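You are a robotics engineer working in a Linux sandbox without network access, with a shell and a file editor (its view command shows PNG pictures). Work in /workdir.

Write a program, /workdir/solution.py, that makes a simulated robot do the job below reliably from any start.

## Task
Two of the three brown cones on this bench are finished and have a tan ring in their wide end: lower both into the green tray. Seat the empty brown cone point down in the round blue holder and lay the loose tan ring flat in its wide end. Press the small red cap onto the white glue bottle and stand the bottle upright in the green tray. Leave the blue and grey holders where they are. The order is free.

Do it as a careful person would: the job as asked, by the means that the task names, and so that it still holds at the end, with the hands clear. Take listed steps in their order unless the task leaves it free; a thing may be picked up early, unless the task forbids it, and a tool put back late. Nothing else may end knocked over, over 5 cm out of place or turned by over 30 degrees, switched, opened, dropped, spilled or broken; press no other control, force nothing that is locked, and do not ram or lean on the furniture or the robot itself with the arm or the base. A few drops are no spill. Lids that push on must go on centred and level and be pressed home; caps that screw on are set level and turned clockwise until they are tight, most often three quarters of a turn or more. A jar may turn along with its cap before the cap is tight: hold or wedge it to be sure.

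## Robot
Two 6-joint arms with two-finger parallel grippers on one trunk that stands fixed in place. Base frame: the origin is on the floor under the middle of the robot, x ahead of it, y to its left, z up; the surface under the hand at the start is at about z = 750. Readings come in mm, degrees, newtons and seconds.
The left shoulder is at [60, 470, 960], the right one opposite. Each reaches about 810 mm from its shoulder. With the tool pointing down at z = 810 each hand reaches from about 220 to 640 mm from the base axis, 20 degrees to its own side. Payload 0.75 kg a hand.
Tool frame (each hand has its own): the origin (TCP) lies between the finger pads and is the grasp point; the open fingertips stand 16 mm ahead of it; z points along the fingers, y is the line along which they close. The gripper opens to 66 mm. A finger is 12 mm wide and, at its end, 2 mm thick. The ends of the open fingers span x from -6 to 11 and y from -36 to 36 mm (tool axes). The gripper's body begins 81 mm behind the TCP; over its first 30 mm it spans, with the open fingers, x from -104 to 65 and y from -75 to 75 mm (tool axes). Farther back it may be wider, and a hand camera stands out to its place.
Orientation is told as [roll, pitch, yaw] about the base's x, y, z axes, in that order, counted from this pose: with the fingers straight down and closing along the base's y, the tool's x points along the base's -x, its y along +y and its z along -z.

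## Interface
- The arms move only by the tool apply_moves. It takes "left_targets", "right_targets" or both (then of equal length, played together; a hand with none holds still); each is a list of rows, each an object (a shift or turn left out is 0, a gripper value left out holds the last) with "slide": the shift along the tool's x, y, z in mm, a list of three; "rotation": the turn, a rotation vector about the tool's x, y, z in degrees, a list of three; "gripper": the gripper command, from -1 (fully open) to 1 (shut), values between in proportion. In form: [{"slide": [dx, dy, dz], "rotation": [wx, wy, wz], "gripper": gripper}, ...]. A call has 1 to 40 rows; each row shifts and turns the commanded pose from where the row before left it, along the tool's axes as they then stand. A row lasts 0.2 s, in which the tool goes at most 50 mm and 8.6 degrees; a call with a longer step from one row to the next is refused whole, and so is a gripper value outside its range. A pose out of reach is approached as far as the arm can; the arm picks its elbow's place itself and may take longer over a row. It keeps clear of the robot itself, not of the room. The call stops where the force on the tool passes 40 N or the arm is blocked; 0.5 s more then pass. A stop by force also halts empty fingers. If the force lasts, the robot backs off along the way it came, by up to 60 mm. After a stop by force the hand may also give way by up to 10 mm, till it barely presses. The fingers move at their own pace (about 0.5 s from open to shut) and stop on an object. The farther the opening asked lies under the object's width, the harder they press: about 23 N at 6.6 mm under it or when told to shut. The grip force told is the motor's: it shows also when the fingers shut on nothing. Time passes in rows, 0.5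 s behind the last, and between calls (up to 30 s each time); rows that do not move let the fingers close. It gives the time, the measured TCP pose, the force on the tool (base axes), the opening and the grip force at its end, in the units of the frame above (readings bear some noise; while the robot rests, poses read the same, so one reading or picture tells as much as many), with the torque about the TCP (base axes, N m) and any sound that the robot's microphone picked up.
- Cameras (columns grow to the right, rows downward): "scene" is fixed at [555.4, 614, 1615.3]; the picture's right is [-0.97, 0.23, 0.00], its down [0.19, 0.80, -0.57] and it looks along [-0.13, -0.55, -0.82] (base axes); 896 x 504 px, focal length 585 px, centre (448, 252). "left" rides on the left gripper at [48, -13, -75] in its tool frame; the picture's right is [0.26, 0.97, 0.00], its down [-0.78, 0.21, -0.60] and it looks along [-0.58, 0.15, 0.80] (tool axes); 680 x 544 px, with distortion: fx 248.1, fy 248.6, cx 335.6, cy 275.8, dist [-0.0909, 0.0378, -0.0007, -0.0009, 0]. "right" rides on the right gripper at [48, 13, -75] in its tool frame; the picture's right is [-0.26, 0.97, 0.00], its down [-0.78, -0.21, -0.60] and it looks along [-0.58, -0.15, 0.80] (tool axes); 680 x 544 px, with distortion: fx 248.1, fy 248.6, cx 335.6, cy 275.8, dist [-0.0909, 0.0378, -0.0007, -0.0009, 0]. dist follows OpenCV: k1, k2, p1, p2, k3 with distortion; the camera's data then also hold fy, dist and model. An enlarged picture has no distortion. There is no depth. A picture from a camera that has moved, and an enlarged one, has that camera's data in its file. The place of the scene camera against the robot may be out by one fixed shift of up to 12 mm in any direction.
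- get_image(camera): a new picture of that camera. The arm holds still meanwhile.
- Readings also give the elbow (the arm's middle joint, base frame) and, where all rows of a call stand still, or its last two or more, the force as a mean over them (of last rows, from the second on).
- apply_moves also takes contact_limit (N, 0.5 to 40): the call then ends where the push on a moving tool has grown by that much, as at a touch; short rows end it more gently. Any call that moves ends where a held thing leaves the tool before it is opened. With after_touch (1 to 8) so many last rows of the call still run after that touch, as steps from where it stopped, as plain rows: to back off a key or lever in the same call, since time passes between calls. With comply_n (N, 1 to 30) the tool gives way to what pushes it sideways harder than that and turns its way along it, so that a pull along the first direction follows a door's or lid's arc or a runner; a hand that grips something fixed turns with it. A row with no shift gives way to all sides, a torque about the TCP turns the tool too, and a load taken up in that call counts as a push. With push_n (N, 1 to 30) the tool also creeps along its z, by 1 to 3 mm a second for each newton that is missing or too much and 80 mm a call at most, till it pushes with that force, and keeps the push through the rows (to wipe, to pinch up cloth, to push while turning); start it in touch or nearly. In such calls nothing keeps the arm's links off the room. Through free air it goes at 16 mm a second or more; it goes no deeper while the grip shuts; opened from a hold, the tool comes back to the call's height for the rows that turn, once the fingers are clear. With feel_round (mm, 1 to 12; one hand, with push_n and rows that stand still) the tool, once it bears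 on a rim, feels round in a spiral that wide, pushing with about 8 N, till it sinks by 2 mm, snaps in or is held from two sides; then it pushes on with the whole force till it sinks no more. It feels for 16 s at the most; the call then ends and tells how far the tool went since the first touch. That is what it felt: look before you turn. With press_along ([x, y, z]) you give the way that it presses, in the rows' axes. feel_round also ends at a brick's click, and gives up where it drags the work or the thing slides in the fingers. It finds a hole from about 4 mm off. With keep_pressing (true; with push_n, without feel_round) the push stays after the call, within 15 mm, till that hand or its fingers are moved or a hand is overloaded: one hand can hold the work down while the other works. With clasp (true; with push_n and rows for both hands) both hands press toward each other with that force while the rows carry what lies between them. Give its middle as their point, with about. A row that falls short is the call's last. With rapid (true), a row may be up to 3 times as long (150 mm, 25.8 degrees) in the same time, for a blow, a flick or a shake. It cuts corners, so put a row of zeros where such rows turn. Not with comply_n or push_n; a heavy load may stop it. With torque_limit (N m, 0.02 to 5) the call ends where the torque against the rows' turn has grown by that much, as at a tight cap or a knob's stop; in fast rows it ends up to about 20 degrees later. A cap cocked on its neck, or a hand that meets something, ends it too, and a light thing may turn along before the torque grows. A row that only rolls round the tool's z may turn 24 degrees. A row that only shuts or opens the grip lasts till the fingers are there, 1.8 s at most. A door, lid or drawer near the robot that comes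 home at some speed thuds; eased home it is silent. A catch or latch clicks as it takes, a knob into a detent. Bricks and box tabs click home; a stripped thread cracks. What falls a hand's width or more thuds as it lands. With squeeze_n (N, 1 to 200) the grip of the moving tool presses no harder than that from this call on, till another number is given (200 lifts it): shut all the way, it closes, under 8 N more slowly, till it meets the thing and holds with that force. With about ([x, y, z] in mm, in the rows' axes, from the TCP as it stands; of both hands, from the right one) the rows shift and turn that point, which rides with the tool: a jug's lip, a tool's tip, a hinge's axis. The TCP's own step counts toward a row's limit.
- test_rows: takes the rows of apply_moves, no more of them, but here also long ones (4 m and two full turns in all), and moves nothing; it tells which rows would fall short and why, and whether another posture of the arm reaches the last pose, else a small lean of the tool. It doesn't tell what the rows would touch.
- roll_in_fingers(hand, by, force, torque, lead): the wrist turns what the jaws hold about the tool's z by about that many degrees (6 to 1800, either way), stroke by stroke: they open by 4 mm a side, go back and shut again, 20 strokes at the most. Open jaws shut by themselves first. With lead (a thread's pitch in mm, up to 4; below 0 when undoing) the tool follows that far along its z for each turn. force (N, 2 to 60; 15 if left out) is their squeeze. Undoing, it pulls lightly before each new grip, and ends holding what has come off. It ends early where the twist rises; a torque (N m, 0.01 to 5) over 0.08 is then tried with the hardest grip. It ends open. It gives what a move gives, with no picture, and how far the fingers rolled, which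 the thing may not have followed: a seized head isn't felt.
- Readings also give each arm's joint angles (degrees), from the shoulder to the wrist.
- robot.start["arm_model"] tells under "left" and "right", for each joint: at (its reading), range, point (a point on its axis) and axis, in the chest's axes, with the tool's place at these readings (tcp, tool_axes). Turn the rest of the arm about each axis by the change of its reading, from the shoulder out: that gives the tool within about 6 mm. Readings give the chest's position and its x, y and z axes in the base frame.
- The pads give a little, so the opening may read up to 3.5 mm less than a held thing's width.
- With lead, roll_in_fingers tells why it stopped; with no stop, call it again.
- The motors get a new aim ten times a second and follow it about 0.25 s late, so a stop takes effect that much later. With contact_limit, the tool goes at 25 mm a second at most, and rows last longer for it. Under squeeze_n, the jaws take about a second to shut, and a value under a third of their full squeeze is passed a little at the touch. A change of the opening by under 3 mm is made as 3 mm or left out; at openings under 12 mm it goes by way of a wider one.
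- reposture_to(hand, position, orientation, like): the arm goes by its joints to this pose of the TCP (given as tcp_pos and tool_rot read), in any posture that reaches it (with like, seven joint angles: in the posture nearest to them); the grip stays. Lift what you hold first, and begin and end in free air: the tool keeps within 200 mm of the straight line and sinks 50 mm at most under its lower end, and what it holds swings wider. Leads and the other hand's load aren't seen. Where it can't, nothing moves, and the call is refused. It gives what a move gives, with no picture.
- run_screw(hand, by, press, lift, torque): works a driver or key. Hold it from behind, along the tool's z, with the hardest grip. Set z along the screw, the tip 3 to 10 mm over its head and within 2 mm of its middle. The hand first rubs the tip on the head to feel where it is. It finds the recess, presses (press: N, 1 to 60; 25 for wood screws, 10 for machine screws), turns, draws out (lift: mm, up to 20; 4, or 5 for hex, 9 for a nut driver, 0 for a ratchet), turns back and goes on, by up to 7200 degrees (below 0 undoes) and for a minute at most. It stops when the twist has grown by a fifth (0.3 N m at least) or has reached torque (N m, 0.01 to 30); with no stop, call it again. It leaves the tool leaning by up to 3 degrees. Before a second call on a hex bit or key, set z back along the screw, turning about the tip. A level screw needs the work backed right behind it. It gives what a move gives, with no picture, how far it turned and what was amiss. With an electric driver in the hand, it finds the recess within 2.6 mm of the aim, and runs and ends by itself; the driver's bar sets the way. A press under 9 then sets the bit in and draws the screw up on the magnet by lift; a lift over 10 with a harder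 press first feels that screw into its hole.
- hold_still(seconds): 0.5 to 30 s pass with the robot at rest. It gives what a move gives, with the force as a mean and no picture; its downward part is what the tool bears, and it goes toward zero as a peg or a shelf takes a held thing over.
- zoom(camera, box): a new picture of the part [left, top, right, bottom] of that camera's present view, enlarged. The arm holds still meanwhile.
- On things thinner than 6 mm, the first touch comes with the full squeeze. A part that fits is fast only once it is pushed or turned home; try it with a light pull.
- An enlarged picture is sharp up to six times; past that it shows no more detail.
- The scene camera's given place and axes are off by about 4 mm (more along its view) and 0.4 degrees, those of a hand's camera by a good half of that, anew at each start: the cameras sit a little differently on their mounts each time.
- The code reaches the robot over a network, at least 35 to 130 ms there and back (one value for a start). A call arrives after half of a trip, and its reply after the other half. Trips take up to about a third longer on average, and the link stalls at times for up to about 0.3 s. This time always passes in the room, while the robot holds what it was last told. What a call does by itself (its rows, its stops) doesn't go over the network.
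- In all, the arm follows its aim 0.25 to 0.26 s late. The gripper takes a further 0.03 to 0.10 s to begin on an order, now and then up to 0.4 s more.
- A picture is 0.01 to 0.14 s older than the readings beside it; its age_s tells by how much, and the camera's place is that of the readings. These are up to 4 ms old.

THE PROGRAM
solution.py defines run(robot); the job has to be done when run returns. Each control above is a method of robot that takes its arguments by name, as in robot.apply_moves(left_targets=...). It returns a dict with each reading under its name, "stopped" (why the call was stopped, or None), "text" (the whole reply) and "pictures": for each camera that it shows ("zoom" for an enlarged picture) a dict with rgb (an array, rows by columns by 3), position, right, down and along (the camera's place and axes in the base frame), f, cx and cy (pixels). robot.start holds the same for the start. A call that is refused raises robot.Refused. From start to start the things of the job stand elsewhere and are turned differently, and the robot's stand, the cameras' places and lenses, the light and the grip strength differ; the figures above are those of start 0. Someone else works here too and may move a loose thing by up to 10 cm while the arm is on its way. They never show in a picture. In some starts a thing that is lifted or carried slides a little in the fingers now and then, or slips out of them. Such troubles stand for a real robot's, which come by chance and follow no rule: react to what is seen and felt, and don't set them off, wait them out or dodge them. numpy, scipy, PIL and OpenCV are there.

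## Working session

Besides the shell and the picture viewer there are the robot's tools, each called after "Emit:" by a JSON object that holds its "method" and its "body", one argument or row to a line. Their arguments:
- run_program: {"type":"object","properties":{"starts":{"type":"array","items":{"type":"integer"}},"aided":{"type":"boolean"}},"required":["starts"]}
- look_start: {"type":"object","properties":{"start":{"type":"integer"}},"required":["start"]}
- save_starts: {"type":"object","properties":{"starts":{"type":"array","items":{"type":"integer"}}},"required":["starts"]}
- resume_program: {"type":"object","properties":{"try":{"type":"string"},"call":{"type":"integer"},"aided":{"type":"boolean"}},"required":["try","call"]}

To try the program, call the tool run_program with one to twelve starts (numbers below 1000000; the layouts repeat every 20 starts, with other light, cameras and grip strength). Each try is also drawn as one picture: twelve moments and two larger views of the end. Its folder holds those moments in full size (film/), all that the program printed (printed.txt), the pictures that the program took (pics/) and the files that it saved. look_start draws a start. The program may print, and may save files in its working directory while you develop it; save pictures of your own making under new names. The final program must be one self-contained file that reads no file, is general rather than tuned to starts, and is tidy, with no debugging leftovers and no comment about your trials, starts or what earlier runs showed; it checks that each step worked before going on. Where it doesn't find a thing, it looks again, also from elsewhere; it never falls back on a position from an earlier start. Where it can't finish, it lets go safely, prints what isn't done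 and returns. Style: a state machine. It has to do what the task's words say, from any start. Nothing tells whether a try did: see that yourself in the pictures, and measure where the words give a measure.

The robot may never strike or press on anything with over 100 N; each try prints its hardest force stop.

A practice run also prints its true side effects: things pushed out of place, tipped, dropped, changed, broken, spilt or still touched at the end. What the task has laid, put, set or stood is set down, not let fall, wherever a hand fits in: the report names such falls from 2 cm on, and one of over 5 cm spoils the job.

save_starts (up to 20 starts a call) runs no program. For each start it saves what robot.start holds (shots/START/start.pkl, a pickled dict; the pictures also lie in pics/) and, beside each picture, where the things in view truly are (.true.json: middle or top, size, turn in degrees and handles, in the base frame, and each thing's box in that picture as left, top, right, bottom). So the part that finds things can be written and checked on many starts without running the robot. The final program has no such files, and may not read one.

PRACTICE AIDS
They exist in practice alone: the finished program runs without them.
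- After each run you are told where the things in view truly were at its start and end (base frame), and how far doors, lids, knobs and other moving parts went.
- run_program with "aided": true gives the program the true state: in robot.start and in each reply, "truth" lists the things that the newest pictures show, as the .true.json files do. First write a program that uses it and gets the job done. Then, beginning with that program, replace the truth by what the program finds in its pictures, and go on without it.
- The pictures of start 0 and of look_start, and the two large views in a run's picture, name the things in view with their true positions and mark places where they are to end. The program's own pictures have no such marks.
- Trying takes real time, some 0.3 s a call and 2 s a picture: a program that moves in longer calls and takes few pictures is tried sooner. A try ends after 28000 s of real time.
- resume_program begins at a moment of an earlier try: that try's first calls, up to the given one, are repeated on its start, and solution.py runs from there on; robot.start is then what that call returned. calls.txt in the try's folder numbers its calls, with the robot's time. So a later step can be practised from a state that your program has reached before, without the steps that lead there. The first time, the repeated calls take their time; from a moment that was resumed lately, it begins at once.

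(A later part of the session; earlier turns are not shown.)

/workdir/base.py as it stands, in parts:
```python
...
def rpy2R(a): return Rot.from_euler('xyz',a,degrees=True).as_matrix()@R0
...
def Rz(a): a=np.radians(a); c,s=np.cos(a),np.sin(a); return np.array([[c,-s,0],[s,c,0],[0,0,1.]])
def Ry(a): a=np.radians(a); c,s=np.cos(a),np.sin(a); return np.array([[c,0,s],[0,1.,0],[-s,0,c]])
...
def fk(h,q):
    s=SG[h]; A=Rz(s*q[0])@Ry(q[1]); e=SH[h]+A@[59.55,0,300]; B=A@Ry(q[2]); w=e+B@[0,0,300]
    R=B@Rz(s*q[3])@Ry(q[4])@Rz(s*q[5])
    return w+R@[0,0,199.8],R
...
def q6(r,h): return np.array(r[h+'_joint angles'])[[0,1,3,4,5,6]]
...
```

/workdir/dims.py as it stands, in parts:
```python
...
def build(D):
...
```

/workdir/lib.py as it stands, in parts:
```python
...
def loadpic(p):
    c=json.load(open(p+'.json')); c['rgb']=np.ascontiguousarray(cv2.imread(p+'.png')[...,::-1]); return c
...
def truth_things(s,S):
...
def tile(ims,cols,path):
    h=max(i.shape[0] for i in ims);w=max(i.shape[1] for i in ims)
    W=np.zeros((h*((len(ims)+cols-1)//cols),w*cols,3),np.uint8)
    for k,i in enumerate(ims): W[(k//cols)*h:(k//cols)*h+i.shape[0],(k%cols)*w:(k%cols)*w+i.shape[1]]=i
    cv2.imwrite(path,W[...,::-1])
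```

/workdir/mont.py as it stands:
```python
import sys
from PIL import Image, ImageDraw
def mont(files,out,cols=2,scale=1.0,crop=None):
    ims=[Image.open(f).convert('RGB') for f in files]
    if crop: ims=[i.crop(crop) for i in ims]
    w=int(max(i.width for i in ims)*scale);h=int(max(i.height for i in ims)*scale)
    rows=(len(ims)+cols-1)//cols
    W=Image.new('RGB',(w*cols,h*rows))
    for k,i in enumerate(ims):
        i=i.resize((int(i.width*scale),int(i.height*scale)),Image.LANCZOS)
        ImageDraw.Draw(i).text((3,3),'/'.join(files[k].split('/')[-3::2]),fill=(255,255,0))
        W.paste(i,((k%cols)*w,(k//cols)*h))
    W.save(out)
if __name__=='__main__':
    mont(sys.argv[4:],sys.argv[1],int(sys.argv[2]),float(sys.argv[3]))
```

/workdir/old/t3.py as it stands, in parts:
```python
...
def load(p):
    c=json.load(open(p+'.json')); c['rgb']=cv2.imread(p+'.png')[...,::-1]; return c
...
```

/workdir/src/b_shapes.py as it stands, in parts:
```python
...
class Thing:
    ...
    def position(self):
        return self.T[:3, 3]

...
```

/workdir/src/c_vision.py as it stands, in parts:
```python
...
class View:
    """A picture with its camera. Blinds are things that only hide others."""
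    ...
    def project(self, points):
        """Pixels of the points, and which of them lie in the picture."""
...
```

```bash
cd /workdir; cat > f2.py <<'EOF'
from base import *
np.set_printoptions(precision=2,suppress=True,linewidth=200)
def arms(q):
    e=(Ry(q[1])@[59.55,0,300])[0]; B=Ry(q[1]+q[2]); f=(B@[0,0,300])[0]; t=(B@Rz(q[3])@Ry(q[4])@[0,0,200])[0]
    return np.array([e,f,t])/300
allr=[]
for s in (1,2,3):
    L=pickle.load(open(f'runs/006_start{s}/log.pkl','rb'))
    for h in ('left','right'):
        prev=None; rows=[]
        for tag,hh,q,bad,r in L:
            if hh!=h: continue
            if prev is not None and tag in('big','far') and not bad and not pbad:
                rows.append((q,q-prev,q6(r,h)-q,tag))
            prev=q; pbad=bad
        Q,Dq,E=(np.array([x[k] for x in rows]) for k in range(3))
        A=np.array([arms(q) for q in Q]); g2=A@[1,0.55,0.15]; g3=A@[0,1,0.35]
        out=[]
        for j in range(6):
            m=np.abs(Dq[:,j])>1.9; d=np.sign(Dq[m,j]); g={1:g2,2:g3}.get(j,0*g2)[m]
            X=np.c_[np.ones(m.sum()),-d,g,-d*g] if j in(1,2) else np.c_[np.ones(m.sum()),-d]
            c=np.linalg.lstsq(X,E[m,j],rcond=None)[0]; out.append(f'q{j+1} {c} s{(E[m,j]-X@c).std():.2f}')
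        print(s,h[0],' '.join(out)); allr+=rows
Q,Dq,E=(np.array([x[k] for x in allr]) for k in range(3)); A=np.array([arms(q) for q in Q])
for j in (1,2):
  for sg in(1,-1):
    m=Dq[:,j]*sg>1.9; X=np.c_[np.ones(m.sum()),A[m]]; c=np.linalg.lstsq(X,E[m,j],rcond=None)[0]; print(j+1,sg,c,(E[m,j]-X@c).std().round(2))
L=pickle.load(open(f'runs/006_start2/log.pkl','rb')); pp=None
for tag,h,q,bad,r in L[:45]:
    p=np.array(r[h+'_tcp_pos']); R=rpy2R(r[h+'_tool_rot']); pc,Rc=fk(h,q); qq=q6(r,h)
    if pp is not None: print(tag.ljust(5),'dcmd',(q-pq) if tag in('small','back') else '','dq',qq-pqq,'dp',p-pp if tag in('small','back','hold') else '', 'fk-rd',fk(h,qq)[0]-p)
    pp=p;pq=q;pqq=qq
EOF
timeout 60 python f2.py
```

```text
1 l q1 [-0.02  0.15] s0.12 q2 [-0.44  0.68  0.84  0.52] s0.11 q3 [ 1.39  0.41 -1.24  0.13] s0.12 q4 [0.08 0.3 ] s0.41 q5 [0.05 0.32] s0.18 q6 [-0.05  0.21] s0.39
1 r q1 [-0.21  0.13] s0.13 q2 [-0.89  0.54  1.23  0.65] s0.18 q3 [-2.28 -1.29  2.43  1.71] s0.31 q4 [0.54 0.23] s0.33 q5 [0.02 0.34] s0.33 q6 [-0.14  0.28] s0.31
2 l q1 [-0.02  0.21] s0.22 q2 [0.28 0.5  0.94 0.74] s0.60 q3 [ 0.24  2.25 -0.13 -1.92] s0.66 q4 [-0.11  0.16] s0.43 q5 [0.27 0.33] s0.34 q6 [0.06 0.15] s0.32
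2 r q1 [-0.03  0.17] s0.18 q2 [-0.17 -0.12  1.06  1.25] s0.57 q3 [-2.11 -3.25  2.    3.54] s0.38 q4 [0.2  0.06] s0.35 q5 [0.26 0.27] s0.30 q6 [-0.08  0.27] s0.27
3 l q1 [-0.05  0.24] s0.15 q2 [-0.39  0.31  1.06  0.79] s0.23 q3 [ 0.47  1.91 -0.52 -1.41] s0.41 q4 [0.42 0.21] s0.50 q5 [0.1  0.35] s0.36 q6 [-0.01  0.22] s0.50
3 r q1 [-0.03  0.16] s0.19 q2 [-0.66  0.69  0.91  0.29] s0.16 q3 [ 1.    2.61 -0.63 -2.13] s0.26 q4 [-0.1   0.16] s0.49 q5 [-0.19  0.39] s0.23 q6 [0.06 0.24] s0.34
2 1 [-0.49  0.65 -0.47  0.27] 0.43
2 -1 [ 1.17  1.83 -0.21  0.  ] 0.54
3 1 [-0.81 -0.21  0.56  0.21] 0.33
3 -1 [-0.67 -0.61  1.52  0.33] 0.5
far   dcmd  dq [ 79.5  50.7 -30.6   0.2 -13.4 -20.2] dp  fk-rd [0.45 0.2  0.05]
big   dcmd  dq [ 1.7 -6.   3.  -2.9  2.4  3.6] dp  fk-rd [ 0.24 -0.14  0.3 ]
hold  dcmd  dq [ 0.1 -0.1  0.2 -0.1  0.1  0. ] dp [-0.6  0.7  0.1] fk-rd [-0.22 -0.06 -0.14]
small dcmd [ 0.15 -0.15  0.15 -0.15  0.15  0.15] dq [ 0.  -0.2  0.2  0.   0.   0. ] dp [-0.8  0.7 -0.1] fk-rd [0.01 0.04 0.37]
small dcmd [ 0.15 -0.15  0.15 -0.15  0.15  0.15] dq [ 0.  -0.2  0.2  0.   0.   0. ] dp [-0.4  0.9  1.2] fk-rd [-0.17 -0.06 -0.43]
small dcmd [ 0.15 -0.15  0.15 -0.15  0.15  0.15] dq [ 0.1 -0.1  0.1 -0.2  0.4  0.2] dp [-1.4  1.1 -0.1] fk-rd [ 0.1   0.34 -0.17]
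big   dcmd  dq [-1.8  4.2 -2.5  2.7 -3.  -3.9] dp  fk-rd [ 0.06  0.44 -0.05]
hold  dcmd  dq [ 0.   0.1 -0.2  0.1 -0.1  0. ] dp [ 0.6 -0.8 -0.1] fk-rd [-0.04  0.04  0.39]
far   dcmd  dq [-30.3  18.4 -26.1   5.6  -6.7   3. ] dp  fk-rd [-0.23  0.21  0.44]
big   dcmd  dq [ 1.5 -3.8  2.4  3.1 -2.7  3.7] dp  fk-rd [-0.29 -0.3   0.56]
hold  dcmd  dq [ 0.   0.   0.1  0.  -0.1  0. ] dp [-0.4 -0.1 -0.2] fk-rd [ 0.12 -0.18  0.24]
big   dcmd  dq [-1.6  3.6 -2.3 -2.8  2.5 -3.5] dp  fk-rd [ 0.06 -0.33  0.54]
hold  dcmd  dq [ 0.   0.1  0.   0.   0.1 -0.1] dp [ 0.2  0.3 -0.1] fk-rd [-0.42 -0.53 -0.48]
back  dcmd [ 0.15 -0.6   0.25  0.25 -0.25  0.3 ] dq [ 0.   0.  -0.2 -0.1  0.2  0.1] dp [0.  0.1 0.6] fk-rd [-0.29 -0.36 -0.07]
back  dcmd [ 0.15 -0.6   0.25  0.25 -0.25  0.3 ] dq [ 0.   0.  -0.1  0.4  0.   0. ] dp [-0.4 -1.1  0.3] fk-rd [-0.06 -0.6   0.43]
back  dcmd [ 0.15 -0.6   0.25  0.25 -0.25  0.3 ] dq [ 0.1  0.   0.   0.2 -0.2  0.6] dp [-0.1 -2.1  0.5] fk-rd [-0.   -0.24  0.23]
back  dcmd [ 0.15 -0.6   0.25  0.25 -0.25  0.3 ] dq [ 0.   0.   0.1  0.3 -0.1  0. ] dp [-0.5 -1.7  0.1] fk-rd [ 0.13  0.57 -0.26]
back  dcmd [ 0.15 -0.6   0.25  0.25 -0.25  0.3 ] dq [ 0.3 -0.1 -0.1  0.3 -0.1  0.3] dp [-0.9 -3.2  1.4] fk-rd [-0.04 -0.1   0.23]
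back  dcmd [ 0.15 -0.6   0.25  0.25 -0.25  0.3 ] dq [ 0.2 -0.9  0.5  0.1 -0.7  0.7] dp [-1.  -2.7  6.7] fk-rd [0.19 0.51 0.3 ]
back  dcmd [ 0.15 -0.6   0.25  0.25 -0.25  0.3 ] dq [ 0.2 -0.5  0.2  0.4 -0.1  0.2] dp [-1.9 -2.1  4.2] fk-rd [ 0.14 -0.14  0.18]
back  dcmd [ 0.15 -0.6   0.25  0.25 -0.25  0.3 ] dq [ 0.1 -0.5  0.1  0.3  0.   0.1] dp [-0.9 -1.7  4.3] fk-rd [-0.38  0.01  0.43]
far   dcmd  dq [ 12.7   8.4   2.9 -52.  -67.8  50.1] dp  fk-rd [-0.11 -0.42 -0.56]
big   dcmd  dq [  8.5   2.7   5.4 -44.4 -38.4  41.4] dp  fk-rd [0.47 0.24 0.73]
hold  dcmd  dq [ 0.1 -0.1  0.3  0.1  0.  -0.1] dp [-1.1  0.  -0.4] fk-rd [0.05 0.08 0.25]
hold  dcmd  dq [0. 0. 0. 0. 0. 0.] dp [-0.2  0.   0.2] fk-rd [0.25 0.08 0.05]
hold  dcmd  dq [ 0.  -0.1  0.1  0.  -0.1  0. ] dp [-0.3  0.1  0.5] fk-rd [-0.01  0.14  0.06]
hold  dcmd  dq [ 0.1 -0.2  0.1  0.   0.   0. ] dp [-0.9  0.   1.5] fk-rd [-0.36 -0.3   0.18]
big   dcmd  dq [-1.6  3.7 -2.5 -3.1  2.6  4.2] dp  fk-rd [-0.02 -0.26  0.53]
hold  dcmd  dq [-0.1  0.1 -0.1  0.   0.   0. ] dp [ 0.4  0.  -0.2] fk-rd [0.76 0.29 0.29]
far   dcmd  dq [ 10.7 -27.7  18.   89.5 113.8 -66.3] dp  fk-rd [0.34 0.37 0.37]
big   dcmd  dq [-1.5 -6.3 -1.8 -2.4  3.  -4.2] dp  fk-rd [-0.32  0.04 -0.02]
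hold  dcmd  dq [-0.1  0.  -0.1 -0.1  0.  -0.2] dp [0.8 0.9 0.5] fk-rd [-0.02 -0.45  0.05]
small dcmd [-0.15 -0.15 -0.15 -0.15  0.15 -0.15] dq [-0.3  0.  -0.2  0.   0.3 -0.2] dp [1.1 0.9 1.3] fk-rd [ 0.46  0.35 -0.23]
small dcmd [-0.15 -0.15 -0.15 -0.15  0.15 -0.15] dq [-0.3 -0.3  0.   0.   0.2 -0.4] dp [1.5 2.4 2.3] fk-rd [ 0.05  0.26 -0.3 ]
small dcmd [-0.15 -0.15 -0.15 -0.15  0.15 -0.15] dq [ 0.  -0.5  0.  -0.2  0.   0. ] dp [0.5 1.4 3.6] fk-rd [-0.31 -0.21 -0.06]
big   dcmd  dq [ 2.1  4.8  2.7  3.2 -3.4  4.4] dp  fk-rd [ 0.11  0.45 -0.01]
hold  dcmd  dq [ 0.1  0.2  0.1  0.1 -0.1  0.2] dp [-0.3 -0.5 -2. ] fk-rd [-0.49  0.29 -0.07]
far   dcmd  dq [-10.8 -19.5  30.6  -3.3 -29.4  -2.6] dp  fk-rd [-0.39  0.05 -0.06]
big   dcmd  dq [-2.  -6.6 -1.5  2.6  2.  -3.8] dp  fk-rd [ 0.2   0.36 -0.38]
hold  dcmd  dq [-0.1 -0.2 -0.1  0.2  0.  -0.2] dp [0.4 0.5 1.3] fk-rd [ 0.04 -0.18  0.32]
big   dcmd  dq [ 1.8  4.2  2.4 -2.9 -2.4  3.8] dp  fk-rd [ 0.08  0.24 -0.19]
hold  dcmd  dq [ 0.   0.1  0.2  0.  -0.2  0. ] dp [-0.2  0.1 -1.8] fk-rd [ 0.03  0.32 -0.05]
back  dcmd [-0.15 -0.6  -0.25  0.25  0.25 -0.3 ] dq [0.  0.  0.  0.1 0.1 0. ] dp [-0.3  0.  -0.1] fk-rd [-0.08  0.36 -0.09]
back  dcmd [-0.15 -0.6  -0.25  0.25  0.25 -0.3 ] dq [ 0.   0.  -0.2  0.   0.3 -0.1] dp [0.2 0.3 0.9] fk-rd [-0.24  0.08 -0.13]
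```

```bash
cd /workdir; cat > f3.py <<'EOF'
from base import *
np.set_printoptions(precision=2,suppress=True,linewidth=220)
def arms(q):
    e=(Ry(q[1])@[59.55,0,300])[0]; B=Ry(q[1]+q[2]); f=(B@[0,0,300])[0]; t=(B@Rz(q[3])@Ry(q[4])@[0,0,200])[0]
    return np.array([e,f,t])/300
def jac(h,q):
    p,R=fk(h,q); J=[]
    for e in np.eye(6):
        p2,R2=fk(h,q+e*0.01); J.append(np.r_[p2-p,Rot.from_matrix(R2@R.T).as_rotvec(degrees=True)]/0.01)
    return np.array(J).T,p
for s in (1,2,3):
    L=pickle.load(open(f'runs/006_start{s}/log.pkl','rb')); S=pickle.load(open(f'shots/{s}/start.pkl','rb'))
    for h in ('left','right'):
        prev=None; X=[];Y=[]; p0=np.array(S[h+'_tcp_pos']); JJ=[]
        for tag,hh,q,bad,r in L:
            if hh!=h: continue
            if bad: break
            if prev is not None and tag in('big','far'):
                d=q-prev; J,p=jac(h,q); A=arms(q); g2=A@[1,0.55,0.15]; g3=A@[0,1,0.35]
                G=np.zeros((6,6)); G[:3,:3]=np.eye(3); G[3:,3:]=np.eye(3); G[:3,3:]=np.radians(np.cross(np.eye(3),p-p0)).T
                M=np.c_[np.linalg.solve(J,G),-np.diag(np.sign(d)),np.zeros((6,4))]
                M[1,12]=g2; M[1,13]=-np.sign(d[1])*g2; M[2,14]=g3; M[2,15]=-np.sign(d[2])*g3
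                m=np.abs(d)>1.9; X.append(M[m]); Y.append((q6(r,h)-q)[m]); JJ.append(np.arange(6)[m])
            prev=q
        if len(X)<8: continue
        X,Y,JJ=np.vstack(X),np.concatenate(Y),np.concatenate(JJ); c=np.linalg.solve(X.T@X+1e-3*np.eye(16),X.T@Y); res=Y-X@c
        print(s,h[0],len(Y),'cart',c[:6],'f',c[6:12],'g',c[12:],'res',np.array([res[JJ==j].std() for j in range(6)]),S[h+'_tool_rot'])
EOF
timeout 60 python f3.py
```

```text
1 l 153 cart [ 0.09 -0.24  6.73 -0.62 -0.74  0.04] f [0.16 0.68 0.4  0.28 0.33 0.18] g [1.06 0.55 0.39 0.14] res [0.08 0.14 0.15 0.23 0.19 0.27] [0.3, 0.6, 0.0]
1 r 159 cart [ 1.19  0.52  8.1   0.97 -0.64 -0.16] f [ 0.14  0.47 -0.1   0.19  0.36  0.25] g [0.97 0.72 0.54 0.59] res [0.08 0.16 0.28 0.22 0.25 0.23] [-0.6, 0.3, 0.1]
2 r 87 cart [-1.46 -0.79  5.64  0.56 -0.31 -0.1 ] f [ 0.2  -0.56 -1.85  0.15  0.34  0.25] g [ 1.2   1.58 -0.11  2.21] res [0.21 0.23 0.29 0.21 0.27 0.25] [-0.5, 0.4, 0.1]
3 l 154 cart [-0.59  0.08  5.1  -0.66 -0.11  0.03] f [0.25 0.3  1.53 0.25 0.35 0.2 ] g [ 1.06  0.8   0.06 -1.02] res [0.11 0.21 0.4  0.39 0.36 0.36] [0.6, 0.3, 0.0]
3 r 159 cart [-0.14 -0.36  7.04  0.66 -0.92  0.11] f [0.19 0.68 1.27 0.15 0.4  0.22] g [ 1.17  0.33  0.41 -0.84] res [0.12 0.15 0.25 0.34 0.21 0.26] [-0.4, 0.7, 0.0]
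```

```bash
cd /workdir; cat > f4.py <<'EOF'
from dims import *
S=build(pickle.load(open('D1.pkl','rb')))
for s in range(20):
    d=pickle.load(open(f'shots/{s}/start.pkl','rb')); p=d['pictures']['scene']
    th={t.name:t for t in truth_things(s,S)}
    f=lambda n:('%4d %4d %4d'%(*th[n].position[:2],th[n].yaw) if n in th else ' '*14)
    print('%2d'%s,np.round(p['position']).astype(int),int(p['f']),'|',f('blue')[:9],'|',f('green packing tray'),'|',f('brown cone'),'|',f('tan ring'),'|',f('glue bottle'),'|',f('glue bottle cap')[:9],'| L',np.round(d['left_tcp_pos']).astype(int),'R',np.round(d['right_tcp_pos']).astype(int))
EOF
timeout 60 python f4.py; timeout 60 python mont.py pics/m.png 4 0.5 $(for s in $(seq 0 19); do echo shots/$s/pics/000_scene.png; done)
```

```text
 0 [ 555  614 1615] 585 |  405  243 |  620   93  -90 |  636  342 -152 |  374  381  -14 |  395   -4  101 |  400 -180 | L [ 332  256 1084] R [ 348  -63 1008]
 1 [1075  804 1567] 692 |  355  148 |  570   -2  -90 |  610  248  164 |  399  305  -82 |  335  -43   91 |  350   70 | L [ 436  274 1009] R [ 337 -107 1009]
 2 [ 668  514 1494] 686 |  375   50 |  590 -100  -90 |  661  100  -93 |  419  186  -63 |  406  -74  -22 |  400 -180 | L [ 342   91 1034] R [ 308 -175 1062]
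 3 [ 492  689 1884] 692 |  405   16 |  620 -134  -90 |  497  139  -68 |  384  232   37 |  400 -219 -179 |  400  -80 | L [ 270  106 1063] R [ 364 -204 1009]
 4 [ 548  435 1543] 570 |  405  -87 |  649 -215  178 |  568   49  -82 |  421  118 -143 |  400 -315  -90 |  400 -180 | L [ 352   43 1007] R [ 282 -214 1128]
 5 [ 238 -685 1409] 662 |  405   17 |  629  -96   91 |  634  114  -46 |  444  261  122 |  422 -131  122 |  400 -180 | L [ 340   98 1008] R [ 311 -171 1107]
 6 [ 723 -490 1563] 531 |  405   82 |  620  -53   93 |  623  177 -112 |  422  302  133 |  384 -118  -94 |  400 -180 | L [ 312  168 1081] R [ 270 -107 1066]
 7 [ 735 -487 1602] 552 |  405   23 |  620 -127  -90 |  598  111   98 |  481  235  -14 |  424 -154 -108 |  400  -80 | L [ 329  131 1033] R [ 365 -204 1009]
 8 [ 433 -613 1497] 677 |  405   85 |  620  -65  -90 |  620  152  131 |  496  321  116 |  392  -78   -3 |  400   20 | L [ 326  139 1060] R [ 321 -148 1040]
 9 [ 654  488 1582] 670 |  405   58 |  620  -92  -90 |  634   95  172 |  515  237  153 |  377  -29   74 |  400 -130 | L [ 328  134 1040] R [ 389 -216 1031]
10 [1024   60 1513] 675 |  355  164 |  570   14  -90 |  598  223  106 |  425  358  122 |  346  -66  -72 |  350   70 | L [ 354  224 1080] R [ 337 -110 1008]
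11 [ 539 -574 1461] 688 |  355  147 |  570   -3  -90 |  543  250  -45 |  460  373  -14 |  329  -59 -147 |  350   70 | L [ 368  199 1038] R [ 349  -55 1008]
12 [ 508  727 1392] 676 |  355  168 |  570   18  -90 |  635  237   94 |  349  270  103 |  341   -2 -112 |  350   70 | L [ 300  188 1129] R [ 278  -81 1082]
13 [ 788 -695 1456] 543 |  405   -9 |  667 -147  -86 |  525   48   14 |  390  196  135 |  425 -248  137 |  400  -80 | L [ 276   91 1076] R [ 307 -177 1117]
14 [ 454  901 1758] 692 |  355  167 |  570   17  -90 |  541  254 -177 |  327  286 -162 |  332   17   33 |  350   70 | L [ 309  174 1067] R [ 282  -67 1061]
15 [ 312  673 1363] 589 |  405   49 |  620 -101  -90 |  561   96  -24 |  523  227 -167 |  393  -68   17 |  400 -130 | L [ 326  139 1037] R [ 327 -134 1010]
16 [ 616  524 1590] 550 |  405   48 |  620 -102  -90 |  589  148    6 |  461  285  -58 |  406 -200 -148 |  400 -130 | L [ 339  103 1038] R [ 384 -222 1009]
17 [ 586  519 1584] 620 |  355  166 |  570   16  -90 |  630  207 -106 |  518  274  171 |  362  -62  133 |  350   70 | L [ 314  164 1059] R [ 341  -93 1008]
18 [ 731  390 1636] 599 |  374   50 |  589 -100  -90 |  525  157 -128 |  416  296  102 |  378 -125  121 |  400 -180 | L [ 341   97 1008] R [ 320 -151 1041]
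19 [1101  628 1687] 692 |  405   65 |  620  -85  -90 |  674  119 -123 |  509  225 -170 |  380  -59  -46 |  400 -130 | L [ 329  132 1009] R [ 375 -185 1009]
```

View /workdir/pics/m.png

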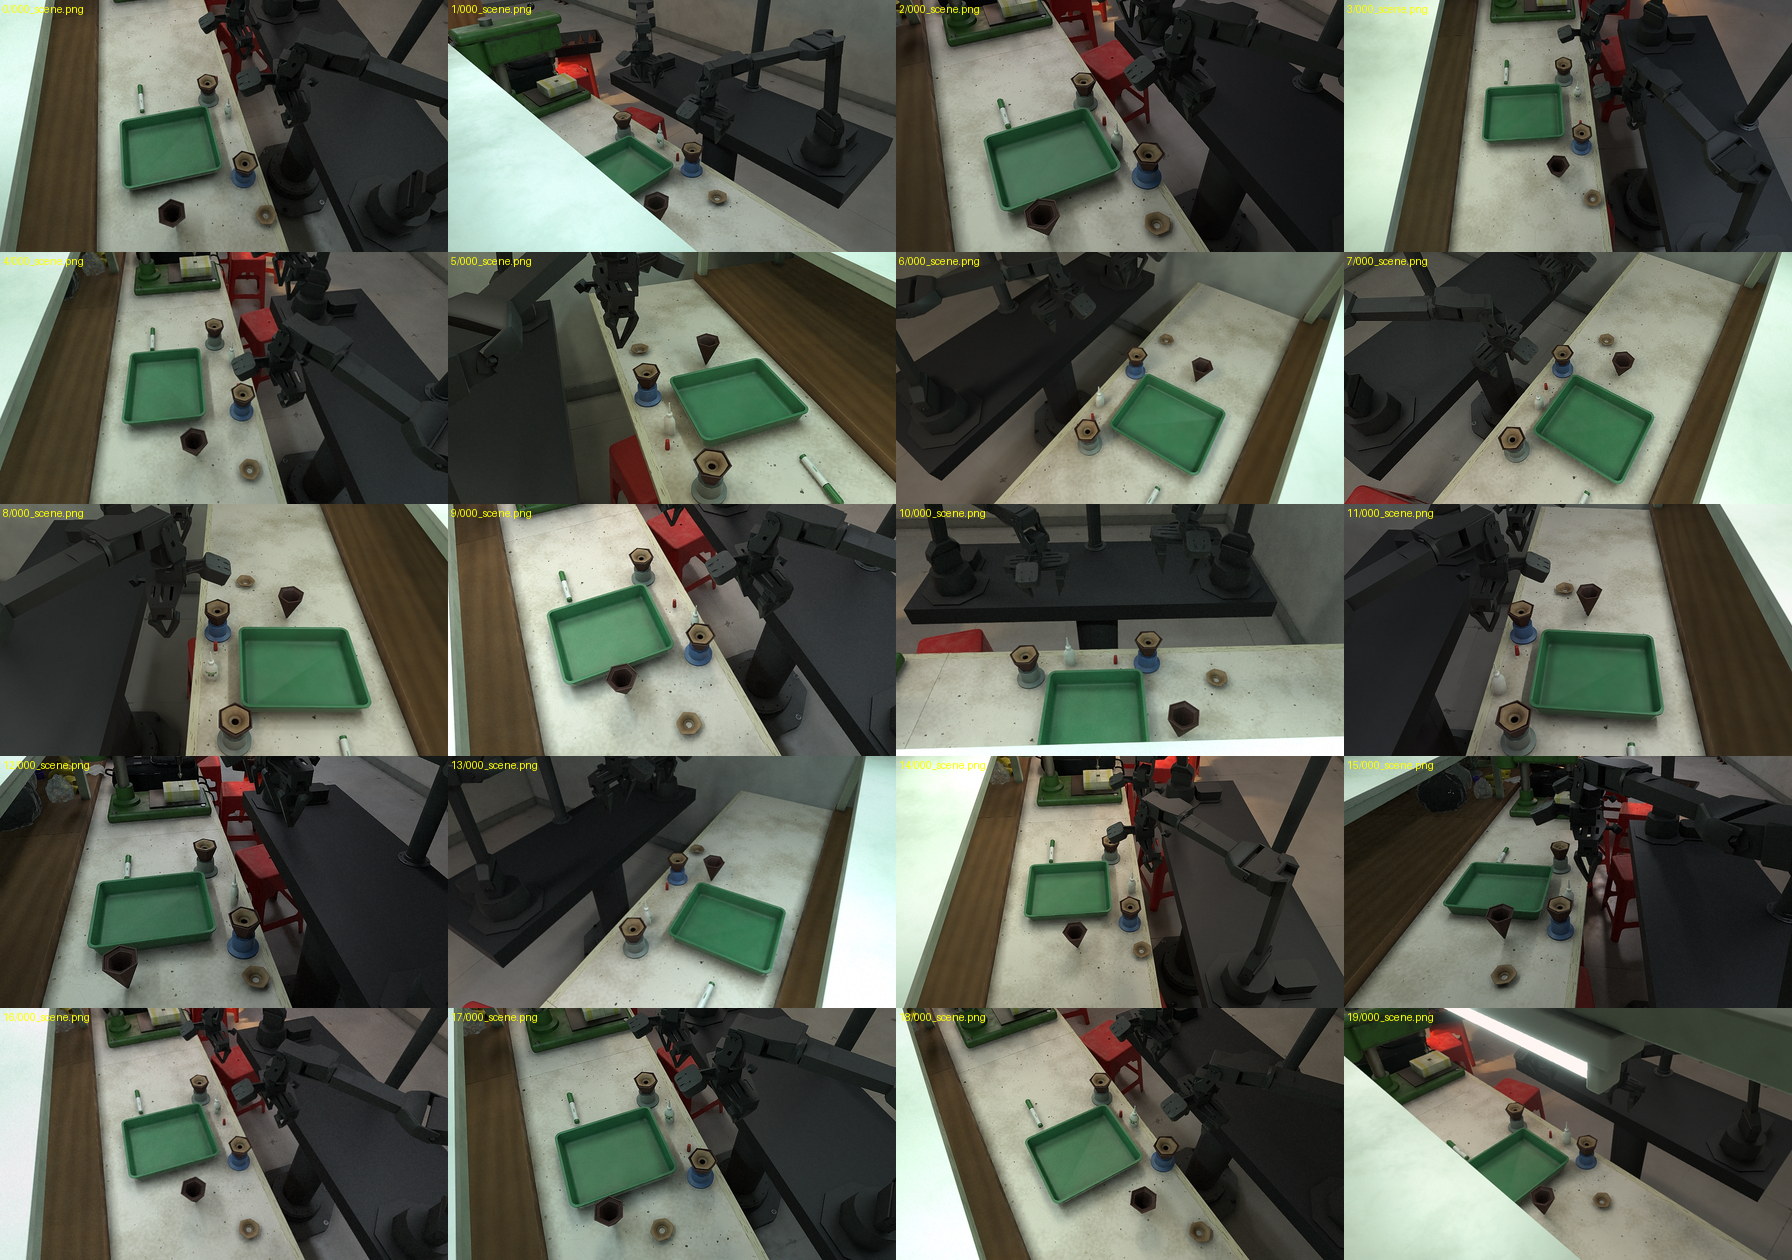

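```bash
cd /workdir; cat runs/002_start5/pics/000_scene.json; echo; cat runs/002_start5/pics/001_zoom.json; echo; cat runs/004_start5/pics/005_left.json; echo; cat runs/004_start5/pics/006_zoom.json; echo; cat > f5.py <<'EOF'
from base import *
np.set_printoptions(precision=2,suppress=True,linewidth=220)
def jac(h,q):
    p,R=fk(h,q); J=[]
    for e in np.eye(6):
        p2,R2=fk(h,q+e*0.01); J.append(np.r_[(p2-p)/1000,Rot.from_matrix(R2@R.T).as_rotvec()]/np.radians(0.01))
    return np.array(J).T
X=[];Y=[]
for s in (1,2,3):
    L=pickle.load(open(f'runs/006_start{s}/log.pkl','rb'))
    prev=None
    for tag,h,q,bad,r in L:
        tau=jac(h,q6(r,h)).T@np.r_[r[h+'_force'],r[h+'_torque']]; e=q6(r,h)-q
        if tag=='big' and prev is not None and not bad and not prev[2] and np.abs(e).max()<5 and np.abs(prev[1]).max()<5: X.append(e-prev[1]); Y.append(tau-prev[0])
        prev=(tau,e,bad)
X=np.array(X);Y=np.array(Y)
for j in range(6):
    k=(X[:,j]@Y[:,j])/(X[:,j]@X[:,j]); k2=(Y[:,j]@Y[:,j])/(X[:,j]@Y[:,j]); print(j+1,'Nm/deg',round(k,3),round(k2,3),'Nm/rad',round(k*57.3),'tau rms',Y[:,j].std().round(2),'corr',np.corrcoef(X[:,j],Y[:,j])[0,1].round(2))
EOF
timeout 60 python f5.py
cat > f6.py <<'EOF'
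from lib import *
ims=[]
for s in (10,1):
    p=loadpic(f'shots/{s}/pics/000_scene'); v=View(p,np.array([160,160,160.])); im=(255*(v.rgb/255.)**0.5).astype(np.uint8).copy()
    for x,z,col in ((190,833,(255,0,0)),(160,833,(0,255,0)),(220,833,(0,255,255))):
        pts=np.array([[x,y,z] for y in range(-600,601,20)],float)
        for u in v.project(pts)[0]: cv2.circle(im,tuple(u.round().astype(int)),1,col,-1)
    for y in(470,-470): cv2.circle(im,tuple(v.project(np.array([[60,y,833.]]))[0][0].round().astype(int)),3,(255,255,0),-1)
    ims.append(im)
tile(ims,2,'pics/m.png')
EOF
timeout 60 python f6.py
```

```text
{"position": [237.9, -684.6, 1408.9], "right": [0.945, -0.3272, 0.0], "down": [-0.2074, -0.599, -0.7734], "along": [0.253, 0.7309, -0.6339], "f": 662.4, "cx": 448.0, "cy": 252.0, "age_s": 0.032}
{"position": [237.9, -684.6, 1408.9], "right": [0.945, -0.3272, 0.0], "down": [-0.2074, -0.599, -0.7734], "along": [0.253, 0.7309, -0.6339], "f": 2954.6, "cx": 675.5, "cy": 214.1, "age_s": 0.035}
{"position": [431.1, 333.2, 960.4], "right": [0.0862, 0.9962, -0.0134], "down": [0.7949, -0.0607, 0.6037], "along": [0.6006, -0.0626, -0.7971], "f": 248.1, "cx": 335.6, "cy": 275.8, "fy": 248.6, "dist": [-0.0909, 0.0378, -0.0007, -0.0009, 0], "model": "radial", "age_s": 0.049}
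{"position": [431.0, 333.2, 960.4], "right": [0.0862, 0.9962, -0.0134], "down": [0.7949, -0.0607, 0.6037], "along": [0.6006, -0.0626, -0.7971], "f": 574.2, "cx": 328.1, "cy": 379.9, "age_s": 0.052}
1 Nm/deg 1.669 7.627 Nm/rad 96 tau rms 1.24 corr 0.47
2 Nm/deg 0.699 5.91 Nm/rad 40 tau rms 3.88 corr 0.32
3 Nm/deg 5.487 10.187 Nm/rad 314 tau rms 6.7 corr 0.73
4 Nm/deg 0.241 4.197 Nm/rad 14 tau rms 0.54 corr 0.24
5 Nm/deg 0.02 3061.797 Nm/rad 1 tau rms 4.95 corr 0.01
6 Nm/deg 0.042 0.619 Nm/rad 2 tau rms 0.09 corr 0.26
```

View /workdir/pics/m.png

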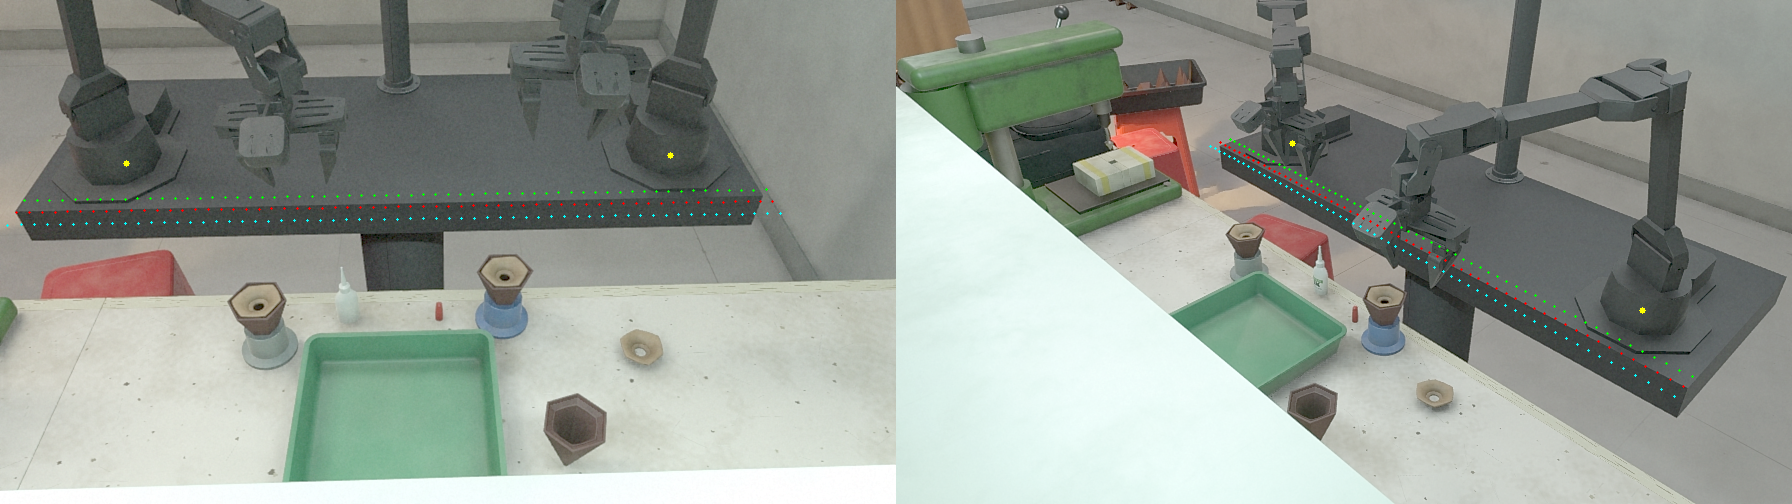

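```bash
cd /workdir; cat > f5.py <<'EOF'
from base import *
np.set_printoptions(precision=2,suppress=True,linewidth=220)
def jac(h,q):
    p,R=fk(h,q); J=[]
    for e in np.eye(6):
        p2,R2=fk(h,q+e*0.01); J.append(np.r_[(p2-p)/1000,Rot.from_matrix(R2@R.T).as_rotvec()]/np.radians(0.01))
    return np.array(J).T
for mode in ('pos6','pos3','full'):
  X=[];Y=[]
  for s in (1,2,3):
    L=pickle.load(open(f'runs/006_start{s}/log.pkl','rb'))
    prev=None
    for tag,h,q,bad,r in L:
        J=jac(h,q6(r,h)); e=q6(r,h)-q
        M={'pos6':np.linalg.pinv(J[:3].T),'pos3':np.c_[np.linalg.inv(J[:3,:3].T),np.zeros((3,3))],'full':np.linalg.pinv(J.T,rcond=1e-3)[:3]}[mode]*e
        F=np.array(r[h+'_force'])
        if tag=='big' and prev is not None and not bad and not prev[2] and np.abs(e).max()<5 and np.abs(prev[3]).max()<5: X.append(M-prev[0]); Y.append(F-prev[1])
        prev=(M,F,bad,e)
  X=np.vstack(X);Y=np.concatenate(Y); k=np.linalg.lstsq(X,Y,rcond=None)[0]; print(mode,k,k*57.3,'res',(Y-X@k).std(),'of',Y.std())
EOF
timeout 60 python f5.py
```

```text
pos6 [2.56 2.95 6.67 2.31 3.37 0.  ] [146.81 169.11 382.25 132.35 193.18   0.  ] res 10.054791014981507 of 15.563731310609567
pos3 [1.78 2.11 2.76 0.   0.   0.  ] [102.08 120.64 158.4    0.     0.     0.  ] res 9.795718905535471 of 15.563731310609567
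full [ 1.68  1.82  1.44 -0.08 -2.6  -0.29] [  96.02  104.43   82.39   -4.59 -148.86  -16.77] res 8.488124548313358 of 15.563731310609567
```

```bash
cd /workdir; cat > f5.py <<'EOF'
from base import *
np.set_printoptions(precision=2,suppress=True,linewidth=220)
def wrist(h,q):
    p,R=fk(h,q); return p-R[:,2]*199.8
X=[];Y=[];TT=[]
for s in (1,2,3):
    L=pickle.load(open(f'runs/006_start{s}/log.pkl','rb'))
    prev=None
    for tag,h,q,bad,r in L:
        qq=q6(r,h); J=np.array([(wrist(h,qq+e*.01)-wrist(h,qq))/1000/np.radians(.01) for e in np.eye(6)[:3]]); e=qq-q
        tau=J@r[h+'_force']
        if tag=='big' and prev is not None and not bad and not prev[2] and np.abs(e).max()<5 and np.abs(prev[1]).max()<5: X.append((e-prev[1])); Y.append(tau-prev[0]); TT.append(np.array(r[h+'_torque']))
        prev=(tau,e,bad)
X=np.array(X);Y=np.array(Y)
for j in range(3):
    k=(X[:,j]@Y[:,j])/(X[:,j]@X[:,j]); k2=(Y[:,j]@Y[:,j])/(X[:,j]@Y[:,j]); print(j+1,'Nm/deg',round(k,3),round(k2,3),'Nm/rad',round(k*57.3),'tau rms',Y[:,j].std().round(2),'corr',np.corrcoef(X[:,j],Y[:,j])[0,1].round(2))
print(np.std(TT,0))
EOF
timeout 60 python f5.py
```

```text
1 Nm/deg 1.229 2.883 Nm/rad 70 tau rms 0.66 corr 0.65
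2 Nm/deg 2.309 2.419 Nm/rad 132 tau rms 4.45 corr 0.98
3 Nm/deg 2.196 3.896 Nm/rad 126 tau rms 2.62 corr 0.75
[0.21 0.28 0.16]
```

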